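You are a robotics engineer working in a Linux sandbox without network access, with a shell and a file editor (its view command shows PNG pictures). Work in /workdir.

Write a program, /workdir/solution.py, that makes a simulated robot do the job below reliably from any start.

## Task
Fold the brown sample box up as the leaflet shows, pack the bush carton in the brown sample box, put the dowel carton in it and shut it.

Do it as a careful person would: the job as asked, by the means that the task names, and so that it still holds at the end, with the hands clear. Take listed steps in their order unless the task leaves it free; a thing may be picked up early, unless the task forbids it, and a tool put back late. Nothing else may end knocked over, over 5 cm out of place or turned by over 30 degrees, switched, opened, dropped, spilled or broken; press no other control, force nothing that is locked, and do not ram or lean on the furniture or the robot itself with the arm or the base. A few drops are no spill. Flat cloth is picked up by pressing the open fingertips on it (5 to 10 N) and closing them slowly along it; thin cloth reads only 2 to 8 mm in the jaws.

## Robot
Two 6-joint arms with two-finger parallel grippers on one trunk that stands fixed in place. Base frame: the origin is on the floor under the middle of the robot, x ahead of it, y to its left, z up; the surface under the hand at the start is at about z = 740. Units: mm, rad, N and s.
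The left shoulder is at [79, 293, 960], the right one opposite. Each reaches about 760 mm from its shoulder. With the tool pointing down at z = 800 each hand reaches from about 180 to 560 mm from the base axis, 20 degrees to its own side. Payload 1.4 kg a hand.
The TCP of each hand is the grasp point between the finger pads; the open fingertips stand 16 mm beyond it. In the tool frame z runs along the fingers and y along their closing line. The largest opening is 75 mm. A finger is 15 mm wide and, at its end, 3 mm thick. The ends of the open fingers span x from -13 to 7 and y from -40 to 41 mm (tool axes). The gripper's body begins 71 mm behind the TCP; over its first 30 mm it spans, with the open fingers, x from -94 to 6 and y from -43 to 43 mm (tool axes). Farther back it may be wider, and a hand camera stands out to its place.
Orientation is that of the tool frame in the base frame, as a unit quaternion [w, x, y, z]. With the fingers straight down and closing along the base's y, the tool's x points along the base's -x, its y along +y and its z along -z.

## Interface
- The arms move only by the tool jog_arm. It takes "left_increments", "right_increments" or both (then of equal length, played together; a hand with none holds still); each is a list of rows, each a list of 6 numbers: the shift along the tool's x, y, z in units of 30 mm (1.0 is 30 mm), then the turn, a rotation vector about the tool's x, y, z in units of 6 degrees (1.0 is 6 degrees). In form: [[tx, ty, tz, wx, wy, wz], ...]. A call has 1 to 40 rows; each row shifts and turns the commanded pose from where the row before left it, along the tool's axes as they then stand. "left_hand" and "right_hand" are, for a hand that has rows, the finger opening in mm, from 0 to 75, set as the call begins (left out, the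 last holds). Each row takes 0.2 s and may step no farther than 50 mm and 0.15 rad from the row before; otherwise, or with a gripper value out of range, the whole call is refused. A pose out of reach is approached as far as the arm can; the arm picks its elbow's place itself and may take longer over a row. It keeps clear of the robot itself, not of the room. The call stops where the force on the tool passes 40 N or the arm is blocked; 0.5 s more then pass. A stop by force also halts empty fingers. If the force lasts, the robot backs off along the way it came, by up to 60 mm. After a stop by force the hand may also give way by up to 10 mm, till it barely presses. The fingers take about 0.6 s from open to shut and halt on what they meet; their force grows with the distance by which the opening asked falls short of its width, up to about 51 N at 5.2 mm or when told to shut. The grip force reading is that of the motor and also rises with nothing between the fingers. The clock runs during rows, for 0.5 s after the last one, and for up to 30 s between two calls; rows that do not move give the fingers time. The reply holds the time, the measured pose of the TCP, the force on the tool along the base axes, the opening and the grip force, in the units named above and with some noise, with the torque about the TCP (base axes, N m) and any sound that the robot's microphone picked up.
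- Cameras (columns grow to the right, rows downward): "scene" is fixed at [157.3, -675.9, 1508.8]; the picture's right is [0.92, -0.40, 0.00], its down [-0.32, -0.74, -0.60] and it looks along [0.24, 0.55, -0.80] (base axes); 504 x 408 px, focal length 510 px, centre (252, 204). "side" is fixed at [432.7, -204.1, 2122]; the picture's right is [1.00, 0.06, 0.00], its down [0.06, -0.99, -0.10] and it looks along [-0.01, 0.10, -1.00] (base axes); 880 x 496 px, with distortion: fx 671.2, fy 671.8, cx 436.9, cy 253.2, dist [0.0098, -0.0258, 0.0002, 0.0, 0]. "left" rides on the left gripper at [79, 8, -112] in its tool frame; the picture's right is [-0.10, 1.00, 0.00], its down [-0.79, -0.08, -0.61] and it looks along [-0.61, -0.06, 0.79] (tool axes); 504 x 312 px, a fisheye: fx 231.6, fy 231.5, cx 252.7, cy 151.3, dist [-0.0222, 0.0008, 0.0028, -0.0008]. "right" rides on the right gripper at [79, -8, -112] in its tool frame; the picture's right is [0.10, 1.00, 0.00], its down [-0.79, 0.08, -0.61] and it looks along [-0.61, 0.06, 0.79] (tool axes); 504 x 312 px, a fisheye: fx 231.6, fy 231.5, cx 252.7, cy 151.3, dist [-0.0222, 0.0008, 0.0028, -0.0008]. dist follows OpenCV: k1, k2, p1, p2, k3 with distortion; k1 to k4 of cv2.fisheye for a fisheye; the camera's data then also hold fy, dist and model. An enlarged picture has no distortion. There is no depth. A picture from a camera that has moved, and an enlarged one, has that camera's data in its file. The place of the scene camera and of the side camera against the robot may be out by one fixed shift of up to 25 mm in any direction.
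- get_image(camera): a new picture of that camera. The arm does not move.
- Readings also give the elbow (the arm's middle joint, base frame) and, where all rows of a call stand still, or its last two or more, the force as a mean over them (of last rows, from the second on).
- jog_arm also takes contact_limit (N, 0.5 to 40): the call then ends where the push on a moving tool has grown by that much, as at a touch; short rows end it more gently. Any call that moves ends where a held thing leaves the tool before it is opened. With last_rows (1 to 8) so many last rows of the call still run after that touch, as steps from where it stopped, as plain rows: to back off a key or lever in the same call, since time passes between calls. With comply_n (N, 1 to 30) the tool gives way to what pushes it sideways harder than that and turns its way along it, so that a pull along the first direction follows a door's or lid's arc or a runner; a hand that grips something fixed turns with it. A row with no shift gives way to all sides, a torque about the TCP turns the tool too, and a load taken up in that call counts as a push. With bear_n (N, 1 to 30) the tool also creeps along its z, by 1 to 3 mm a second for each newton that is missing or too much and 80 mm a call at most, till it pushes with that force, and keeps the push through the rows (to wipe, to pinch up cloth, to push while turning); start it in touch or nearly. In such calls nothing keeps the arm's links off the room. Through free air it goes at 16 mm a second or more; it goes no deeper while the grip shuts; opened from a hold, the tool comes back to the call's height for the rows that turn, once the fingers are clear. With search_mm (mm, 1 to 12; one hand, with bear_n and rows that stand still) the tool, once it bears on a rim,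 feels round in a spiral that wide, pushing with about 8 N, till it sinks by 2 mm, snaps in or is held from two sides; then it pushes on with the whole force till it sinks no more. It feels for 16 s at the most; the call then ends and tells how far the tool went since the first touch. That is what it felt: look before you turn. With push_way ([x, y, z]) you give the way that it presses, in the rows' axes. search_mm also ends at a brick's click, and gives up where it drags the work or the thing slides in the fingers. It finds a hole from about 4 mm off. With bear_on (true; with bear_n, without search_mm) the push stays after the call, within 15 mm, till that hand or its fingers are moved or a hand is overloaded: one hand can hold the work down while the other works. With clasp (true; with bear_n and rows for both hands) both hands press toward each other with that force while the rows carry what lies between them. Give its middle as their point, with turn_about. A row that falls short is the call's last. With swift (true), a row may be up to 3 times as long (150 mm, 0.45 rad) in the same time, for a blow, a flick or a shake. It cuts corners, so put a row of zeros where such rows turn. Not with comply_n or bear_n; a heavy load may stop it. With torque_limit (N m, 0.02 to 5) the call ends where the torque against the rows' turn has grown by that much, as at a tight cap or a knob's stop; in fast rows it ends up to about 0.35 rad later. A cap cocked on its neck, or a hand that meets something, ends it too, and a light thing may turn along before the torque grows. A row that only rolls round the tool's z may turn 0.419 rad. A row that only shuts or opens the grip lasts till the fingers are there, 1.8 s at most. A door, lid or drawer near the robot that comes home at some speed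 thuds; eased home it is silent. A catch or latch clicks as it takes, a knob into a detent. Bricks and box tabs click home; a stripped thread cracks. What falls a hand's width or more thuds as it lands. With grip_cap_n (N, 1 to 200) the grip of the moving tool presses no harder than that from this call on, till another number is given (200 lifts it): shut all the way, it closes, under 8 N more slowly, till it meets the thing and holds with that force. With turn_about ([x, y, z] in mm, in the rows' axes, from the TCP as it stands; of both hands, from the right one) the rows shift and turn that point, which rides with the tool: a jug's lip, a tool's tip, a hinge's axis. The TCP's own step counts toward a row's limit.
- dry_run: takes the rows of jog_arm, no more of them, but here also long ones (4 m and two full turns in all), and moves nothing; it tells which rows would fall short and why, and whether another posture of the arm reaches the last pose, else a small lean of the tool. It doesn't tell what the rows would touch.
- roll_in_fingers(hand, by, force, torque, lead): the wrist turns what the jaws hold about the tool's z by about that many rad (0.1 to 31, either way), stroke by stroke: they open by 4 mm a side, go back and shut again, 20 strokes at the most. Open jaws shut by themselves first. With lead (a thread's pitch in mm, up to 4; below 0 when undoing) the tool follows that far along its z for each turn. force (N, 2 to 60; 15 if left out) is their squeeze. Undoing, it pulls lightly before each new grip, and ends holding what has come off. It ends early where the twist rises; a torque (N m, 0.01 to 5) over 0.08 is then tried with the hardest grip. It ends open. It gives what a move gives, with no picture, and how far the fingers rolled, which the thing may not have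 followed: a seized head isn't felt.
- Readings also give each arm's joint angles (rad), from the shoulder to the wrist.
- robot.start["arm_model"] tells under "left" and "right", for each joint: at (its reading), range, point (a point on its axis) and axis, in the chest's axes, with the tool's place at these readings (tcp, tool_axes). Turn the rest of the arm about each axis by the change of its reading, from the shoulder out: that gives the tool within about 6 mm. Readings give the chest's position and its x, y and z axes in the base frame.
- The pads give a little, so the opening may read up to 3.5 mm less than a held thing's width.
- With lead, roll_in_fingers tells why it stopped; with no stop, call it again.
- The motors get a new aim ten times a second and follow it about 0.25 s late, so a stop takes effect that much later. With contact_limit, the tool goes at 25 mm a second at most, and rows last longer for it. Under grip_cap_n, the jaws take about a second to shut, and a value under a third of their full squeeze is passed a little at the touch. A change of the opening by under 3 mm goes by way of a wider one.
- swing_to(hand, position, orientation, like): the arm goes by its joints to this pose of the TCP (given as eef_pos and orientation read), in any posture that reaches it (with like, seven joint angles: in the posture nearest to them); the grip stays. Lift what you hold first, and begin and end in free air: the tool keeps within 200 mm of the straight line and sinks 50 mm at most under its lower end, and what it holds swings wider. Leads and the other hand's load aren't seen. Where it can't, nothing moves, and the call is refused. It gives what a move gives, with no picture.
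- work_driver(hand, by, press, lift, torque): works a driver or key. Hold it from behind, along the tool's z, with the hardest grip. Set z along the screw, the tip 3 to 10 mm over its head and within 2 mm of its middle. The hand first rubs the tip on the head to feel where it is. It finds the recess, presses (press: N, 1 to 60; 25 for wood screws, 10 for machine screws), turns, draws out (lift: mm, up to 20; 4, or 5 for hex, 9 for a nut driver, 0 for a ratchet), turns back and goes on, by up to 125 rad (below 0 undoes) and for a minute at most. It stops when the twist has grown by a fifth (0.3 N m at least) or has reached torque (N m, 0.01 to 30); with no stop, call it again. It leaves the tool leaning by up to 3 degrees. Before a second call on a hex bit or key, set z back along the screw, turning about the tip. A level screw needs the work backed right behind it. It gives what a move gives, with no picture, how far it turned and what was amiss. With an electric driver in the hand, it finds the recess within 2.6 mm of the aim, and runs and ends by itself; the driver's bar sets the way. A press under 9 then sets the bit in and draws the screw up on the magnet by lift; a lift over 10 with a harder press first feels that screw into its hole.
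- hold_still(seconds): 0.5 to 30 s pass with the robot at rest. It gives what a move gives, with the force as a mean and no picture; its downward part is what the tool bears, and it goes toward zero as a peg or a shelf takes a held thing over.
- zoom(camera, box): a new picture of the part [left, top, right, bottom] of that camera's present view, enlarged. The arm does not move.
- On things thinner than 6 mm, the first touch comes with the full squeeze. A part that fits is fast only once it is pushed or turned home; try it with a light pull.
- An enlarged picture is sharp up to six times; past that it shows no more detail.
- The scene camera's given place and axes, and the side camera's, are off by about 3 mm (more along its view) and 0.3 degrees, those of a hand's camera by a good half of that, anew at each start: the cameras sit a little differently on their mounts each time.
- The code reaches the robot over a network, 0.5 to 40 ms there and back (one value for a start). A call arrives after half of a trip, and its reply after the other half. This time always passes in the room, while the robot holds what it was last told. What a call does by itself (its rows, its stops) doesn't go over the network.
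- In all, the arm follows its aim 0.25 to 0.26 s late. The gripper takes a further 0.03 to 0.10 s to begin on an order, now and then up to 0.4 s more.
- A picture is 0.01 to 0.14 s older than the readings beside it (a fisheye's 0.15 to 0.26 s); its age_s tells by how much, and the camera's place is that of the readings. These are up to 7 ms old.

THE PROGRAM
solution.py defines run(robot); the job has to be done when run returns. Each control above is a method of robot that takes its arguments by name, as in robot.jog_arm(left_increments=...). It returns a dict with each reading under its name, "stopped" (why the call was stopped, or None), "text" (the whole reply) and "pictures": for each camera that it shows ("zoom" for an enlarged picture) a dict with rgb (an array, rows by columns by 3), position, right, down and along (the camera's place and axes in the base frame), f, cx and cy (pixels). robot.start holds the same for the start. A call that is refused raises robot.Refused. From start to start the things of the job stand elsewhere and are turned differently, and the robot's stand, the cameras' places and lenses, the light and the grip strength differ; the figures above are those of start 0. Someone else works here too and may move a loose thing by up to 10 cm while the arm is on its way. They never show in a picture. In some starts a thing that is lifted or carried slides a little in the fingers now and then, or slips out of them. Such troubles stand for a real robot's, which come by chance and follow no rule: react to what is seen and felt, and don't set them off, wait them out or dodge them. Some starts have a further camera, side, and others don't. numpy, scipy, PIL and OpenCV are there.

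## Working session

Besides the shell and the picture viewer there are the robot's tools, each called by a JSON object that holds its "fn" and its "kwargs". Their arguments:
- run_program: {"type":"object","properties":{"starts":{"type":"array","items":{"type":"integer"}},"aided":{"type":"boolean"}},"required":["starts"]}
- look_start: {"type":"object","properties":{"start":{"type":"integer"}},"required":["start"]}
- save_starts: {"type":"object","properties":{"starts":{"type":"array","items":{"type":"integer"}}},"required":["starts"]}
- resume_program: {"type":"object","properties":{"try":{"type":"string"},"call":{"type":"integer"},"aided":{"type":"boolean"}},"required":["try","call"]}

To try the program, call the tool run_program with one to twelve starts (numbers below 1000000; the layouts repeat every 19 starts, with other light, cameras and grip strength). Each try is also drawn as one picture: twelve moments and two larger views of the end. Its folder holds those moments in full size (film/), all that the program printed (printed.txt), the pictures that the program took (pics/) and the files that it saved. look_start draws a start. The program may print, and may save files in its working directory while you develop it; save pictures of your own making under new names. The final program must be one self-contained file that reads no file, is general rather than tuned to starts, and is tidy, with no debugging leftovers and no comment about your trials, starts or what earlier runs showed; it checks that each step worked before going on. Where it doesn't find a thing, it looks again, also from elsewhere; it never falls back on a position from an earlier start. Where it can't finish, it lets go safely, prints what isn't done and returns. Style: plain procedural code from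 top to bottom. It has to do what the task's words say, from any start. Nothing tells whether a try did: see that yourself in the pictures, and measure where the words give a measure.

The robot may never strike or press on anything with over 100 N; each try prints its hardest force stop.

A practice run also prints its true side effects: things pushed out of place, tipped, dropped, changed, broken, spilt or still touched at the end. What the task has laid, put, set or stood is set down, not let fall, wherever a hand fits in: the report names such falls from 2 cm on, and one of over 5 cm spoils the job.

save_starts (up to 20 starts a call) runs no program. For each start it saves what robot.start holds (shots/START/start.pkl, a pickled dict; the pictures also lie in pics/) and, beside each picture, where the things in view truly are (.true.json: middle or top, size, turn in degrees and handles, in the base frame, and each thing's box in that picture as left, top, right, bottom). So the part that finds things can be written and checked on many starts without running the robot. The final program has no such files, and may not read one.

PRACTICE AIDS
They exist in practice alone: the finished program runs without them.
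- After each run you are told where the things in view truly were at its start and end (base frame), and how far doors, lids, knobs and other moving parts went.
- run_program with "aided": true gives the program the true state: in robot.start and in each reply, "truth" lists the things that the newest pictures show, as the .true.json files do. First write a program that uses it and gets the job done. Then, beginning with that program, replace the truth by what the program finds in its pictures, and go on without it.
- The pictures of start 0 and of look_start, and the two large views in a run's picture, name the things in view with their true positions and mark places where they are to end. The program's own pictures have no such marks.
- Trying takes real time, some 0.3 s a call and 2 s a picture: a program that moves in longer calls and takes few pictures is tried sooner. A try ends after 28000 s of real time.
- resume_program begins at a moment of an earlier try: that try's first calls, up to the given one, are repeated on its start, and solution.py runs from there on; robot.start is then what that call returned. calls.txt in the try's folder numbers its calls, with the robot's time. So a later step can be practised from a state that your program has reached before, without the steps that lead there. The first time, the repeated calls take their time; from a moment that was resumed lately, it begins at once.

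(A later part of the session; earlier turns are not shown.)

```bash
cd /workdir; ls dev dev/parts; wc -l dev/parts/* dev/*.py
```

```text
dev:
__pycache__
cal0.pkl
cal1.py
cal2.py
cal_0.pkl
coll.pkl
coll.py
fric.py
geo.py
kin.py
lib.py
m.py
mock.py
mock2.py
mock3.py
off.py
ops.py
ortho0.py
parts
reach.py
reach2.py
sh.py
sheet.py
show.py
t1.py
t2.py
t3.py
t4.py
t5.py
t_ear.py
true_poses.npy
v
vis0.py
viz.py
wrap.py

dev/parts:
a_base.py
b_vision.py
c_setup.py
z_run.py
   408 dev/parts/a_base.py
   231 dev/parts/b_vision.py
   301 dev/parts/c_setup.py
     6 dev/parts/z_run.py
    28 dev/cal1.py
    34 dev/cal2.py
    27 dev/coll.py
    10 dev/fric.py
    72 dev/geo.py
    30 dev/kin.py
   257 dev/lib.py
    13 dev/m.py
    43 dev/mock.py
    31 dev/mock2.py
    39 dev/mock3.py
    21 dev/off.py
   306 dev/ops.py
    16 dev/ortho0.py
    24 dev/reach.py
    13 dev/reach2.py
     8 dev/sh.py
    16 dev/sheet.py
     8 dev/show.py
    21 dev/t1.py
    17 dev/t2.py
    18 dev/t3.py
    17 dev/t4.py
    15 dev/t5.py
    20 dev/t_ear.py
    54 dev/vis0.py
    19 dev/viz.py
    96 dev/wrap.py
  2219 total
```

```bash
cd /workdir; cat dev/parts/a_base.py
```

```text
"""Fold the brown sample box, pack the bush carton and the dowel carton in it, and shut it.

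Lengths are in mm, forces in N, hinge and tool angles in degrees, joint angles in rad.
The box frame lies on the table under the middle of the base: +y toward the lid, +x toward the robot.
The steps are written for a lid that points to the robot's right. If it points to the left, readings
and orders are mirrored (S.side = -1), so that the hands swap their parts.
"""
import re
from itertools import accumulate
from types import SimpleNamespace

import cv2
import numpy as np
from scipy.optimize import least_squares
from scipy.spatial.transform import Rotation

S = SimpleNamespace()
TABLE = 740
HANDS = ('left', 'right')
OTHER = {'left': 'right', 'right': 'left'}
JOINTS = [0, 1, 3, 4, 5, 6]
STIFFNESS = np.array([80, 80, 80, 10, 10, 10.0])
TIP = (0, 0, 16)
FULL_GRIP = 200

# Spread of an arm's errors: joint zeros, place of its foot, sag, place and turn of its camera.
ARM_SPREAD = np.r_[[.015] * 3, [.045] * 3, [15] * 3, .0003, .001, .001, [.005] * 3, [1.5] * 3, [.003] * 3]

CARTONS = {'bush': (85, 48, 17), 'dowel': (75, 46, 17)}
SIDE = np.array([(91.5, -73.8), (146.8, -73.8), (146.8, 73.8), (91.5, 73.8)])
EAR = np.array([(94.6, 73.3), (144.8, 73.3), (144.8, 112.5), (135, 133.2), (94.6, 133.2)])
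WING = np.array([(87, 138.2), (93.5, 139.8), (100.5, 143.3), (109, 150), (117, 158.3), (126, 172.5),
                 (134.2, 189.5), (134.2, 249.6), (87, 268.3)])


def whole(half):
    """The outline whose half at +x is given."""
    return np.r_[half, np.array(half)[::-1] * (-1, 1)]


# The blank. name: (panel it hangs on, point on the crease, direction of the crease, outline)
PANELS = {
    'base': (None, (0, 0), (1, 0), whole([(91.5, -76.5), (91.5, 76.5)])),
    'near side': ('base', (91.5, 0), (0, -1), SIDE),
    'far side': ('base', (-91.5, 0), (0, 1), SIDE[::-1] * (-1, 1)),
    'near front ear': ('near side', (0, -73.3), (-1, 0), EAR[::-1] * (1, -1)),
    'far front ear': ('far side', (0, -73.3), (-1, 0), -EAR),
    'near back ear': ('near side', (0, 73.3), (1, 0), EAR),
    'far back ear': ('far side', (0, 73.3), (1, 0), EAR[::-1] * (-1, 1)),
    'front': ('base', (0, -76.5), (-1, 0), whole([(92.8, -132.2), (92.8, -76.5)])),
    'top': ('front', (0, -131.5), (-1, 0), whole([(88.7, -138.4), (88.7, -131.5)])),
    'inner': ('top', (0, -138.4), (-1, 0), whole([(33, -192.1), (34.7, -195), (65.8, -195), (67.5, -192.1),
                                                  (86, -192.1), (88.6, -138.4)])),
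    'back': ('base', (0, 76.5), (1, 0), whole([(91.5, 76.5), (91.5, 132.2)])),
    'lid': ('back', (0, 131.7), (1, 0), whole([(87.7, 131.7), (87.7, 275)])),
    'near wing': ('lid', (87, 0), (0, -1), WING),
    'far wing': ('lid', (-87, 0), (0, 1), WING[::-1] * (-1, 1)),
    'flap': ('lid', (0, 274.8), (1, 0), whole([(82.3, 274.8), (70.3, 321.5)])),
}


# ---------------------------------------------------------------- geometry

def pose(R=np.eye(3), p=(0, 0, 0)):
    T = np.eye(4)
    T[:3, :3], T[:3, 3] = R, p
    return T


def rot(vector):
    return cv2.Rodrigues(np.asarray(vector, float))[0]


def spin(x=0, y=0, z=0):
    return rot(np.radians([x, y, z]))


def rotvec(R):
    v = np.array([R[2, 1] - R[1, 2], R[0, 2] - R[2, 0], R[1, 0] - R[0, 1]]) / 2
    sine = np.linalg.norm(v)
    return v * np.arctan2(sine, (R[0, 0] + R[1, 1] + R[2, 2] - 1) / 2) / max(sine, 1e-12)


def inv(T):
    return pose(T[:3, :3].T, -T[:3, :3].T @ T[:3, 3])


def apply(T, points):
    return np.asarray(points, float) @ T[:3, :3].T + T[:3, 3]


def difference(A, B):
    """Shift and turn from pose A to pose B, in the axes of A."""
    D = inv(A) @ B
    return np.r_[D[:3, 3], rotvec(D[:3, :3])]


def between(A, B, t):
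    d = difference(A, B) * t
    return A @ pose(rot(d[3:]), d[:3])


def raised(T, height):
    return pose(p=(0, 0, height)) @ T


def on_table(x, y, yaw):
    return pose(spin(z=yaw), (x, y, TABLE))


def place_of(T):
    return np.array([T[0, 3], T[1, 3], np.degrees(np.arctan2(T[1, 0], T[0, 0])) % 360])


def hinge(axis, point, degrees):
    R = rot(np.radians(degrees) * np.asarray(axis))
    return pose(R, point - R @ point)


def panel_frames(angles):
    frames = {None: np.eye(4)}
    for name, (parent, point, axis, _) in PANELS.items():
        frames[name] = frames[parent]
        if angles.get(name):
            frames[name] = frames[parent] @ hinge((*axis, 0), (*point, 1.5), angles[name])
    return frames


def facing(azimuth, pitch=0, roll=0):
    """Fingers down and the camera toward this azimuth; with pitch > 0 the fingertips lead that way."""
    return spin(z=azimuth) @ spin(y=-pitch) @ spin(x=roll) @ np.diag([1, -1, -1])


def at(R, point, tip=TIP):
    """The tool pose that brings this point of the tool to that place."""
    return pose(R, point - R @ tip)


def push(T, force=(0, 0, 0), tip=TIP):
    """A waypoint: a tool pose, and the force (base axes) to exert at a point of the tool."""
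    return T, np.r_[force, np.cross(T[:3, :3] @ tip, force) / 1000]


# ---------------------------------------------------------------- the arms

def real(hand):
    return hand if S.side > 0 else OTHER[hand]


def mirrored(T):
    M = np.diag([1, S.side, 1, 1])
    return M @ T @ M


def reading(hand, name):
    return S.reply[f'{real(hand)}_{name}']


def read_pose(hand):
    R = Rotation.from_quat(np.roll(reading(hand, 'orientation'), -1)).as_matrix()
    return mirrored(pose(R, reading(hand, 'eef_pos')))


def load_arms(side):
    S.side = side
    S.arm, S.error, S.command, S.goal, S.joints, S.bias = {}, {}, {}, {}, {}, {}
    for hand in HANDS:
        model = S.start['arm_model'][real(hand)]
        chest = np.array(S.start['chest position'])
        points = (np.array(model['point'])[JOINTS] + chest) * (1, side, 1)
        axes = np.array(model['axis'])[JOINTS] * (side, 1, side)
        axes /= np.linalg.norm(axes, axis=1, keepdims=True)
        twists = np.zeros((6, 4, 4))
        twists[:, :3, :3] = np.cross(np.eye(3), axes[:, None])
        twists[:, :3, 3] = np.cross(points, axes)
        u, _, vt = np.linalg.svd(np.array(model['tool_axes']).T)
        low, high = np.array(model['range'])[JOINTS].T
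        S.arm[hand] = SimpleNamespace(at=np.array(model['at'])[JOINTS], low=low, high=high, points=points,
                                      axes=axes, twists=twists, tool=mirrored(pose(u @ vt, model['tcp'] + chest)))
        S.error[hand] = np.zeros(21)
        restart(hand)


def forward(hand, q):
    """Tool pose, points on the joint axes, and the axes, by the robot's own model."""
    arm = S.arm[hand]
    d = (q - arm.at)[:, None, None]
    steps = np.eye(4) + np.sin(d) * arm.twists + (1 - np.cos(d)) * (arm.twists @ arm.twists)
    F = np.array(list(accumulate(steps, np.matmul)))
    R = F[:, :3, :3]
    return F[-1] @ arm.tool, (R @ arm.points[..., None])[..., 0] + F[:, :3, 3], (R @ arm.axes[..., None])[..., 0]


def jacobian(T, points, axes):
    return np.c_[np.cross(axes, T[:3, 3] - points), axes].T


def inverse(hand, goal, q):
    arm = S.arm[hand]
    weight = np.array([1, 1, 1, 200, 200, 200])
    for _ in range(40):
        T, points, axes = forward(hand, q)
        miss = weight * np.r_[goal[:3, 3] - T[:3, 3], rotvec(goal[:3, :3] @ T[:3, :3].T)]
        if np.linalg.norm(miss) < 0.05:
            break
        J = weight[:, None] * jacobian(T, points, axes)
        d = np.linalg.solve(J.T @ J + 25 * np.eye(6), J.T @ miss)
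        q = q + d * min(1, 0.5 / abs(d).max())
        q = np.r_[np.clip(q, arm.low, arm.high)[:5], (q[5] + np.pi) % (2 * np.pi) - np.pi]
    return q, np.linalg.norm(miss)


def gravity(hand, q):
    """The torque that the arm's own weight puts on each joint."""
    T, points, axes = forward(hand, q)
    centres = np.r_[(points[1:5] + points[2:]) / 2, [apply(T, (-40, 0, -90))]]
    weights = np.triu(np.ones((6, 5)), -1) * (1.47, 0.98, 0.47, 0.4, 0.55) * 9.81
    lever = weights @ centres - weights.sum(1, keepdims=True) * points
    return (lever[:, 0] * axes[:, 1] - lever[:, 1] * axes[:, 0]) / 1000


def true_pose(hand, q, error=None):
    """Where the tool really is at these joint readings."""
    e = S.error[hand] if error is None else error
    return pose(p=e[6:9]) @ forward(hand, q + e[:6] + e[9:15] * gravity(hand, q))[0]


def solve(hand, goal, q):
    """Joint readings at which the tool really is at the goal, and by how much it falls short."""
    e, arm = S.error[hand], S.arm[hand]
    q, miss = inverse(hand, pose(p=-e[6:9]) @ goal, q + e[:6])
    q = q - e[:6] - e[9:15] * gravity(hand, q - e[:6])
    return q, miss + 200 * abs(q - np.clip(q, arm.low, arm.high)).sum()


def read_joints(hand):
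    return inverse(hand, read_pose(hand), np.array(reading(hand, 'joint angles'))[JOINTS])[0]


def where(hand):
    return true_pose(hand, read_joints(hand))


def restart(hand):
    """Go on from the measured pose, as the robot does after a stop."""
    S.command[hand], S.joints[hand] = read_pose(hand), read_joints(hand)
    S.goal[hand], S.bias[hand] = push(where(hand)), np.zeros(6)


def give(hand, q, wrench):
    """How far beyond q the soft joints must be sent so that the tool exerts this wrench."""
    return jacobian(*forward(hand, q)).T @ (wrench / (1000, 1000, 1000, 1, 1, 1)) / STIFFNESS


def trim(hand, share=1.0):
    """Add what the joints still lack to the orders that follow."""
    S.bias[hand] = S.bias[hand] + share * (S.joints[hand] - read_joints(hand))


def pieces(A, B, step, turn):
    d = difference(A, B)
    return int(np.ceil(max(1, np.linalg.norm(d[:3]) / step, np.degrees(np.linalg.norm(d[3:])) / turn)))


def waypoints(path):
    return [w if isinstance(w, tuple) else push(w) for w in (path if isinstance(path, list) else [path])]


def refined(hand, path, step, turn):
    (A, a), rows = S.goal[hand], []
    for B, b in waypoints(path):
        n = max(pieces(A, B, step, turn), int(np.ceil(np.linalg.norm((b - a)[:3]) / 2)))
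        rows += [(between(A, B, t), a + (b - a) * t) for t in np.arange(1, n + 1) / n]
        A, a = B, b
    return rows


def plan_rows(ways):
    """For each row: its waypoint's number, and each hand's increments, command and joints."""
    rows, command, joints = [], dict(S.command), dict(S.joints)
    for k, goals in enumerate(zip(*ways.values())):
        aims = {}
        for hand, (T, wrench) in zip(ways, goals):
            joints[hand], miss = solve(hand, T, joints[hand])
            if miss > 1:
                raise RuntimeError(f'the {real(hand)} hand cannot reach its goal')
            q = joints[hand] + give(hand, joints[hand], wrench) + S.bias[hand]
            aims[hand] = forward(hand, np.clip(q, S.arm[hand].low + 0.01, S.arm[hand].high - 0.01))[0]
        for left in range(max(pieces(command[hand], aims[hand], 48, 8.4) for hand in ways), 0, -1):
            row = {}
            for hand in ways:
                T = between(command[hand], aims[hand], 1 / left)
                d = difference(mirrored(command[hand]), mirrored(T))
                row[hand] = (np.r_[d[:3] / 30, np.degrees(d[3:]) / 6].tolist(), T, joints[hand])
                command[hand] = T
            rows.append((k, row))
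    return rows


def play(ways, options):
    """Send the rows. Where the robot stops, return the waypoint's number and the reason."""
    rows = plan_rows(ways)
    for first in range(0, len(rows), 40):
        part = rows[first:first + 40]
        orders = {f'{real(hand)}_increments': [row[hand][0] for _, row in part] for hand in ways}
        S.reply = S.robot.jog_arm(**orders, **options)
        k, row = part[-1]
        for hand in ways:
            (_, S.command[hand], S.joints[hand]), S.goal[hand] = row[hand], ways[hand][k]
        if S.reply['stopped']:
            number = re.search(r'row (\d+)', S.reply['stopped'])
            return part[min(int(number[1]), len(part)) - 1 if number else -1][0], S.reply['stopped']
        if 'out of reach' in S.reply['text']:
            return k, 'a row fell short'
    return None


def move(paths, grip=None, cap=None, step=25, turn=7, still=0):
    """Move each hand through its waypoints; the fingers begin to move as the call begins."""
    ways = {hand: refined(hand, path, step, turn) for hand, path in paths.items()}
    options = {f'{real(hand)}_hand': float(np.clip(w, 0, 75)) for hand, w in (grip or {}).items()}
    if cap:
        options['grip_cap_n'] = cap
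    for _ in range(4):
        n = max(map(len, ways.values())) + still
        ways = {hand: way + way[-1:] * (n - len(way)) for hand, way in ways.items()}
        stop = play(ways, options)
        if not stop:
            return
        ways = {hand: ways[hand][stop[0]:] if hand in ways else [S.goal[hand]] for hand in HANDS}
        bias, still = dict(S.bias), 0
        for hand in HANDS:
            restart(hand)
        if 'left the tool' not in stop[1]:
            break
        S.bias = bias
    raise RuntimeError(stop[1])


def wait(seconds):
    S.reply = S.robot.hold_still(seconds=seconds)


def travel(goals, grip=None, still=0):
    """Through free air by the joints, never under the straight line's height, with the grip cap lifted."""
    paths = {}
    for hand, goal in goals.items():
        q0, z0 = S.joints[hand], S.goal[hand][0][2, 3]
        q1 = solve(hand, goal, solve(hand, goal, q0)[0])[0]
        n = int(np.ceil(abs(q1 - q0).max() / 0.12))
        poses = [(true_pose(hand, q0 + (q1 - q0) * k / n), z0 + (goal[2, 3] - z0) * k / n) for k in range(1, n)]
        paths[hand] = [raised(T, max(0, z - T[2, 3])) for T, z in poses] + [goal]
    move(paths, grip, FULL_GRIP if grip else None, step=45, turn=8.2, still=still)


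def homeward(hand, point):
    """The azimuth from this point to the hand's shoulder."""
    d = S.arm[hand].points[0] - point
    return np.degrees(np.arctan2(d[1], d[0]))


def span(hand, point):
    return np.linalg.norm((S.arm[hand].points[0] - point)[:2])


def leaning(hand, point, lean, twist=0):
    """Fingertips on this point, the hand leaning toward its shoulder."""
    return at(facing(homeward(hand, point), -lean) @ spin(z=-twist), point)


def spheres(hand, q):
    """Centres and radii of spheres round the gripper's body, its camera and the arm."""
    T, points, _ = forward(hand, q)
    body = [(x, y, -86, 16) for x in (-79, -56, -32, -9) for y in (-28, 0, 28)]
    body += [(-45, 0, z, 32) for z in (-125, -145, -165)] + [(84, 0, -118, 22)]
    body = np.array(body + [(x, 0, -123, 10) for x in range(0, 70, 15)], float)
    links = np.r_[np.linspace(points[4], points[3], 4), np.linspace(points[3], points[2], 9)]
    return np.r_[apply(T, body[:, :3]), links], np.r_[body[:, 3], [42] * 4, [34] * 9]


def margin(hand, path, alone=False):
    """About how many mm there are to spare on these waypoints: to joint limits, robot, table and other hand."""
    arm, q, spare = S.arm[hand], S.joints[hand], []
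    others, their_radii = spheres(OTHER[hand], S.joints[OTHER[hand]])
    for T, wrench in waypoints(path):
        q, miss = solve(hand, T, solve(hand, T, q)[0])
        if miss > 1:
            return -100 - miss
        sent = q + give(hand, q, wrench)
        centres, radii = spheres(hand, sent)
        beside_trunk = abs(centres[:, 2] - 830) < 40 + radii
        spare += [200 * min(*(np.minimum(q, sent) - arm.low), *(arm.high - np.maximum(q, sent))) - 10,
                  np.min((centres[:, 0] - radii)[beside_trunk], initial=999) - 190]
        centres, radii = spheres(hand, q)
        spare.append((centres[:, 2] - radii).min() - TABLE + 5)
        if not alone:
            spare.append((np.linalg.norm(centres[:, None] - others, axis=2) - radii[:, None] - their_radii).min() - 28)
    return min(spare)


def choose(hand, path, options, enough=8, alone=False):
    """The first of the options whose path(*option) has enough margin, else the best; and that margin."""
    tried = []
    for option in options:
        tried.append((margin(hand, path(*option), alone), option))
        if tried[-1][0] >= enough:
            break
    return max(tried, key=lambda t: t[0])[::-1]
```

```bash
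cd /workdir; cat dev/parts/b_vision.py
```

```text
# ---------------------------------------------------------------- seeing

def snap(hand):
    """A picture of the hand's camera. tint is 0 for grey, 0.5 for card, 1.2 for yellow, -0.8 for blue."""
    lens = S.robot.get_image(camera=real(hand))['pictures'][real(hand)]
    rgb = cv2.GaussianBlur(lens['rgb'].astype('f4'), (0, 0), 0.7) + 6
    tint, light = np.log(rgb[..., 0] / rgb[..., 2]), rgb.mean(-1)
    tint -= S.grey.setdefault(real(hand), np.median(tint[light > np.median(light)]))
    bright = light > 0.5 * np.percentile(light, 85)
    card = (abs(tint - 0.52) < 0.27).astype('f4') - (bright & (tint < 0.2))
    u, _, vt = np.linalg.svd(np.array([lens['right'], lens['down'], lens['along']]).T)
    mount = inv(read_pose(hand)) @ np.diag([1, S.side, 1, 1]) @ pose(u @ vt, lens['position'])
    return SimpleNamespace(hand=hand, lens=lens, tint=tint, card=card, mount=mount, joints=read_joints(hand))


def eye(view, error=None):
    e = S.error[view.hand] if error is None else error
    return true_pose(view.hand, view.joints, e) @ view.mount @ pose(rot(e[18:]), e[15:18])


def pixels(view, points):
    """Where points, given in the camera's frame, lie in its fisheye picture."""
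    lens = view.lens
    r = np.hypot(points[..., 0], points[..., 1]) + 1e-9
    t = np.arctan2(r, points[..., 2])
    scale = t * np.polyval([*lens['dist'][::-1], 1], np.minimum(t * t, 2.5)) / r
    return points[..., :2] * scale[..., None] * (lens['f'], lens['fy']) + (lens['cx'] - 0.5, lens['cy'] - 0.5)


def sample(image, places):
    return cv2.remap(image, places.astype('f4'), None, cv2.INTER_LINEAR)


def onto_table(camera, points):
    """Where the rays from the camera through these points meet the table."""
    c = camera[:3, 3]
    return c[:2] + (points[..., :2] - c[:2]) * (c[2] - TABLE) / np.maximum(c[2] - points[..., 2:], 5)


def plan_view(view, image, centre, size, cell):
    """The picture as it falls on a square of the table; rows run along y."""
    ticks = (np.arange(size) - size // 2) * cell
    x, y = np.meshgrid(centre[0] + ticks, centre[1] + ticks)
    return sample(image, pixels(view, apply(inv(eye(view)), np.stack([x, y, np.full(x.shape, TABLE)], -1))))


def rim(name):
    """Points along a panel's outline, in the middle of the card, and the outward direction at each."""
    points, outward = [], []
    outline = PANELS[name][3]
    for a, b in zip(outline, np.roll(outline, -1, 0)):
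        n = int(np.ceil(np.linalg.norm(b - a) / 5))
        points += [(*p, 1.5) for p in np.linspace(a, b, n, endpoint=False)]
        outward += [(0, 0, 0)] + [np.r_[b[1] - a[1], a[0] - b[0], 0] / np.linalg.norm(b - a)] * (n - 1)
    return np.array(points), np.array(outward)


RIMS = {name: rim(name) for name in PANELS}


def silhouette(project, angles, shape):
    """The box drawn with a function that takes points of the box frame to pixels."""
    mask = np.zeros(shape, 'f4')
    frames = panel_frames(angles)
    for name, (points, _) in RIMS.items():
        for face in project(apply(frames[name], points + [[(0, 0, -1.5)], [(0, 0, 1.5)]])):
            cv2.fillPoly(mask, [np.round(np.clip(face, -2000, 2000) * 8).astype('i4')], 1, shift=3)
    return mask


def drawn(view, M, angles):
    """The silhouette in the picture, M being the box's pose in the camera's frame."""
    return silhouette(lambda p: pixels(view, apply(M, p)), angles, view.card.shape)


def agreement(view, M, angles):
    """The share of the box's silhouette that is card in the picture, less the share that is not."""
    inside = view.card[drawn(view, M, angles) > 0]
    return inside.sum() / (abs(inside).sum() + 200)


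def search(view, place, angles, shift, turns):
    """The best match of the box's silhouette within this shift and these turns of a place."""
    cell, half, reach = 5, 75, int(shift / 5)
    seen = plan_view(view, view.card, place, 2 * (half + reach) + 1, cell)
    camera, found = eye(view), []
    for turn in turns:
        box = on_table(place[0], place[1], place[2] + turn)
        mask = silhouette(lambda p: (onto_table(camera, apply(box, p)) - place[:2]) / cell + half, angles,
                          (2 * half + 1,) * 2)
        scores = cv2.matchTemplate(seen, 2 * mask - cv2.dilate(mask, np.ones((11, 11))), cv2.TM_CCORR)
        _, score, _, spot = cv2.minMaxLoc(scores)
        found.append((score, *(place[:2] + (np.array(spot) - reach) * cell), place[2] + turn))
    return np.array(max(found)[1:])


def find_edges(view, M, angles, reach):
    """For each panel: points of its outline, where the picture shows them, and the edge's normal there."""
    mask, frames, edges = drawn(view, M, angles), panel_frames(angles), {}
    steps = np.arange(-reach - 3, reach + 3.01, 0.5)
    for name, (points, outward) in RIMS.items():
        def place(p):
            return pixels(view, apply(M @ frames[name], p))
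        middle = place(points)
        normal = (place(points + np.cross(outward, (0, 0, 1))) - middle)[:, ::-1] * (1, -1)
        normal *= np.sign(((place(points + outward) - middle) * normal).sum(1, keepdims=True))
        normal /= np.linalg.norm(normal, axis=1, keepdims=True) + 1e-9
        face = np.sign(((place(points + (0, 0, 1)) - middle) * normal).sum(1, keepdims=True))
        points = points + face * (0, 0, 1.5)
        line = place(points)[:, None] + normal[:, None] * steps[:, None]
        tint, card, model = (sample(image, line) for image in (view.tint, view.card, mask))
        drop = (tint[:, 3:-9] - tint[:, 9:-3]) * ((card[:, :-12] > 0.5) & (card[:, 12:] < -0.5))
        weight = (drop * np.exp(-(steps[6:-6] / reach) ** 2 / 2))
        weight = drop ** 2 * (abs(np.arange(drop.shape[1]) - weight.argmax(1)[:, None]) <= 2)
        offset = weight @ steps[6:-6] / (weight.sum(1) + 1e-9)
        free = (model[:, (steps >= 2) & (steps <= 5)].max(1) < 0.5) & outward.any(1)
        good = free & (drop.max(1) > 0.2) & (abs(offset) < reach - 0.5)
        if good.any():
            edges[name] = points[good], (place(points) + normal * offset[:, None])[good], normal[good]
    return edges


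def fit_edges(view, model, spread, reaches):
    """Fit the unknowns of model(x) -> (box in the camera's frame, angles) to the edges in the picture."""
    x = np.zeros(len(spread))
    for reach in reaches:
        edges = find_edges(view, *model(x * spread), reach)

        def misses(x):
            M, angles = model(x * spread)
            frames = panel_frames(angles)
            return np.concatenate([((pixels(view, apply(M @ frames[name], p)) - seen) * normal).sum(1)
                                   for name, (p, seen, normal) in edges.items()] + [x])
        fit = least_squares(misses, x, loss='soft_l1', f_scale=reach / 8, max_nfev=8)
        x = fit.x
    count = (abs(fit.fun[:-len(x)]) < 1).sum()
    covariance = np.linalg.inv(fit.jac.T @ fit.jac + np.eye(len(x))) * np.outer(spread, spread)
    return x * spread, covariance, count


def sighting(view, place):
    """The camera's pose in the flat blank's frame, its weights, and the number of edge points that fit."""
    rough = inv(on_table(*place)) @ eye(view)

    def model(x):
        return inv(rough @ pose(rot(x[3:]), x[:3])), {}
    x, covariance, count = fit_edges(view, model, np.array([25, 25, 25, 0.07, 0.07, 0.07]), (16, 10, 6, 3, 3))
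    covariance += np.diag([0.4] * 3 + [0.002] * 3) ** 2
    return inv(model(x)[0]), np.linalg.cholesky(np.linalg.inv(covariance)).T, count


def calibrate(sets):
    """Fit both arms' errors to sets of sightings, each set with the blank in one place. Returns the last place."""
    middle = {hand: solve(hand, pose(facing(180), (350, y, 800)), S.joints[hand])[0]
              for hand, y in zip(HANDS, (200, -200))}

    def unpack(x):
        return (dict(zip(HANDS, x[:42].reshape(2, 21) * ARM_SPREAD)),
                x[42:].reshape(-1, 3) * (10, 10, 2) + [place for place, _ in sets])

    def misses(x):
        errors, places = unpack(x)
        parts = [x[:42], x[42:] / 5]
        for hand, q in middle.items():
            parts.append((true_pose(hand, q, errors[hand]) - forward(hand, q)[0])[:3, 3] / (4, 6, 3))
        for place, (_, sightings) in zip(places, sets):
            parts += [weights @ difference(on_table(*place) @ camera, eye(view, errors[view.hand]))
                      for view, camera, weights in sightings]
        return np.concatenate(parts)
    fit = least_squares(misses, np.zeros(42 + 3 * len(sets)), max_nfev=10)
    fit = least_squares(misses, fit.x, loss='soft_l1', f_scale=2, max_nfev=6)
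    S.error, places = unpack(fit.x)
    for hand in HANDS:
        S.goal[hand] = push(true_pose(hand, S.joints[hand]))
    return places[-1]


def measure_box(view, place, unsure):
    """The box's place and hinge angles that fit this picture, or None."""
    camera, angles = eye(view), dict(S.angles)
    M = inv(camera) @ on_table(*place)
    for name in unsure:
        def score(a):
            return (drawn(view, M, {**angles, name: a}) * view.card).sum() - 3 * abs(a - S.angles[name])
        angles[name] = max([angles[name], *range(0, 112, 6)], key=score)
    names = [name for name in PANELS if angles[name] or name in unsure]
    spread = np.r_[[0.4] * 3, [0.003] * 3, 15, 15, 4, [8 if name in unsure else 1.5 for name in names]]

    def model(x):
        return (inv(camera @ pose(rot(x[3:6]), x[:3])) @ on_table(*place + x[6:9]),
                {**angles, **{name: angles[name] + d for name, d in zip(names, x[9:])}})
    x, _, count = fit_edges(view, model, spread, (10, 6, 3))
    if count >= 40 and agreement(view, *model(x)) > 0.85:
        return place + x[6:9], model(x)[1]
    return None


def look(hand, *unsure):
    """Find the box from where the hand is. The angles of the panels named may be far from what is expected."""
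    view = snap(hand)
    for shift, turns in ((25, (0, -3, 3)), (130, range(-36, 37, 4))):
        found = measure_box(view, search(view, S.place, S.angles, shift, turns), unsure)
        if found:
            S.place, S.angles = found
            return True
    return False


def find_carton(view, name, centre, radius, misfit):
    """The carton's place on the table within this radius of a point, or None. misfit is an angle of view."""
    cell, camera = radius / 120, eye(view)
    tint = plan_view(view, view.tint, centre, 241, cell)
    blobs = cv2.morphologyEx(np.uint8(tint < -0.28 if name == 'bush' else tint > 0.72), cv2.MORPH_CLOSE,
                             np.ones((5, 5)))
    corners = (np.indices((2, 2, 2)).reshape(3, -1).T - (0.5, 0.5, 0)) * CARTONS[name]
    turns = np.linspace(0, 2 * np.pi, 36, endpoint=False)
    directions = np.array([np.cos(turns), np.sin(turns)])
    found = []
    for contour in cv2.findContours(blobs, cv2.RETR_EXTERNAL, cv2.CHAIN_APPROX_NONE)[0]:
        if 800 < cv2.contourArea(cv2.convexHull(contour)) * cell ** 2 < 12000:
            points = (contour[:, 0] - 120) * cell + centre[:2]
            extent = (points @ directions).max(0) + cell / 3

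            def misses(place):
                return (onto_table(camera, apply(on_table(*place), corners)) @ directions).max(0) - extent
            for yaw in (0, 60, 120):
                fit = least_squares(misses, (*points.mean(0), yaw), loss='soft_l1', max_nfev=15)
                distance = np.linalg.norm((*fit.x[:2], TABLE) - camera[:3, 3])
                if fit.x[0] > 220:
                    found.append(((fit.fun.std() + abs(fit.fun.mean()) / 2) / distance, *fit.x))
    return np.array(min(found)[1:]) if found and min(found)[0] < misfit else None
```

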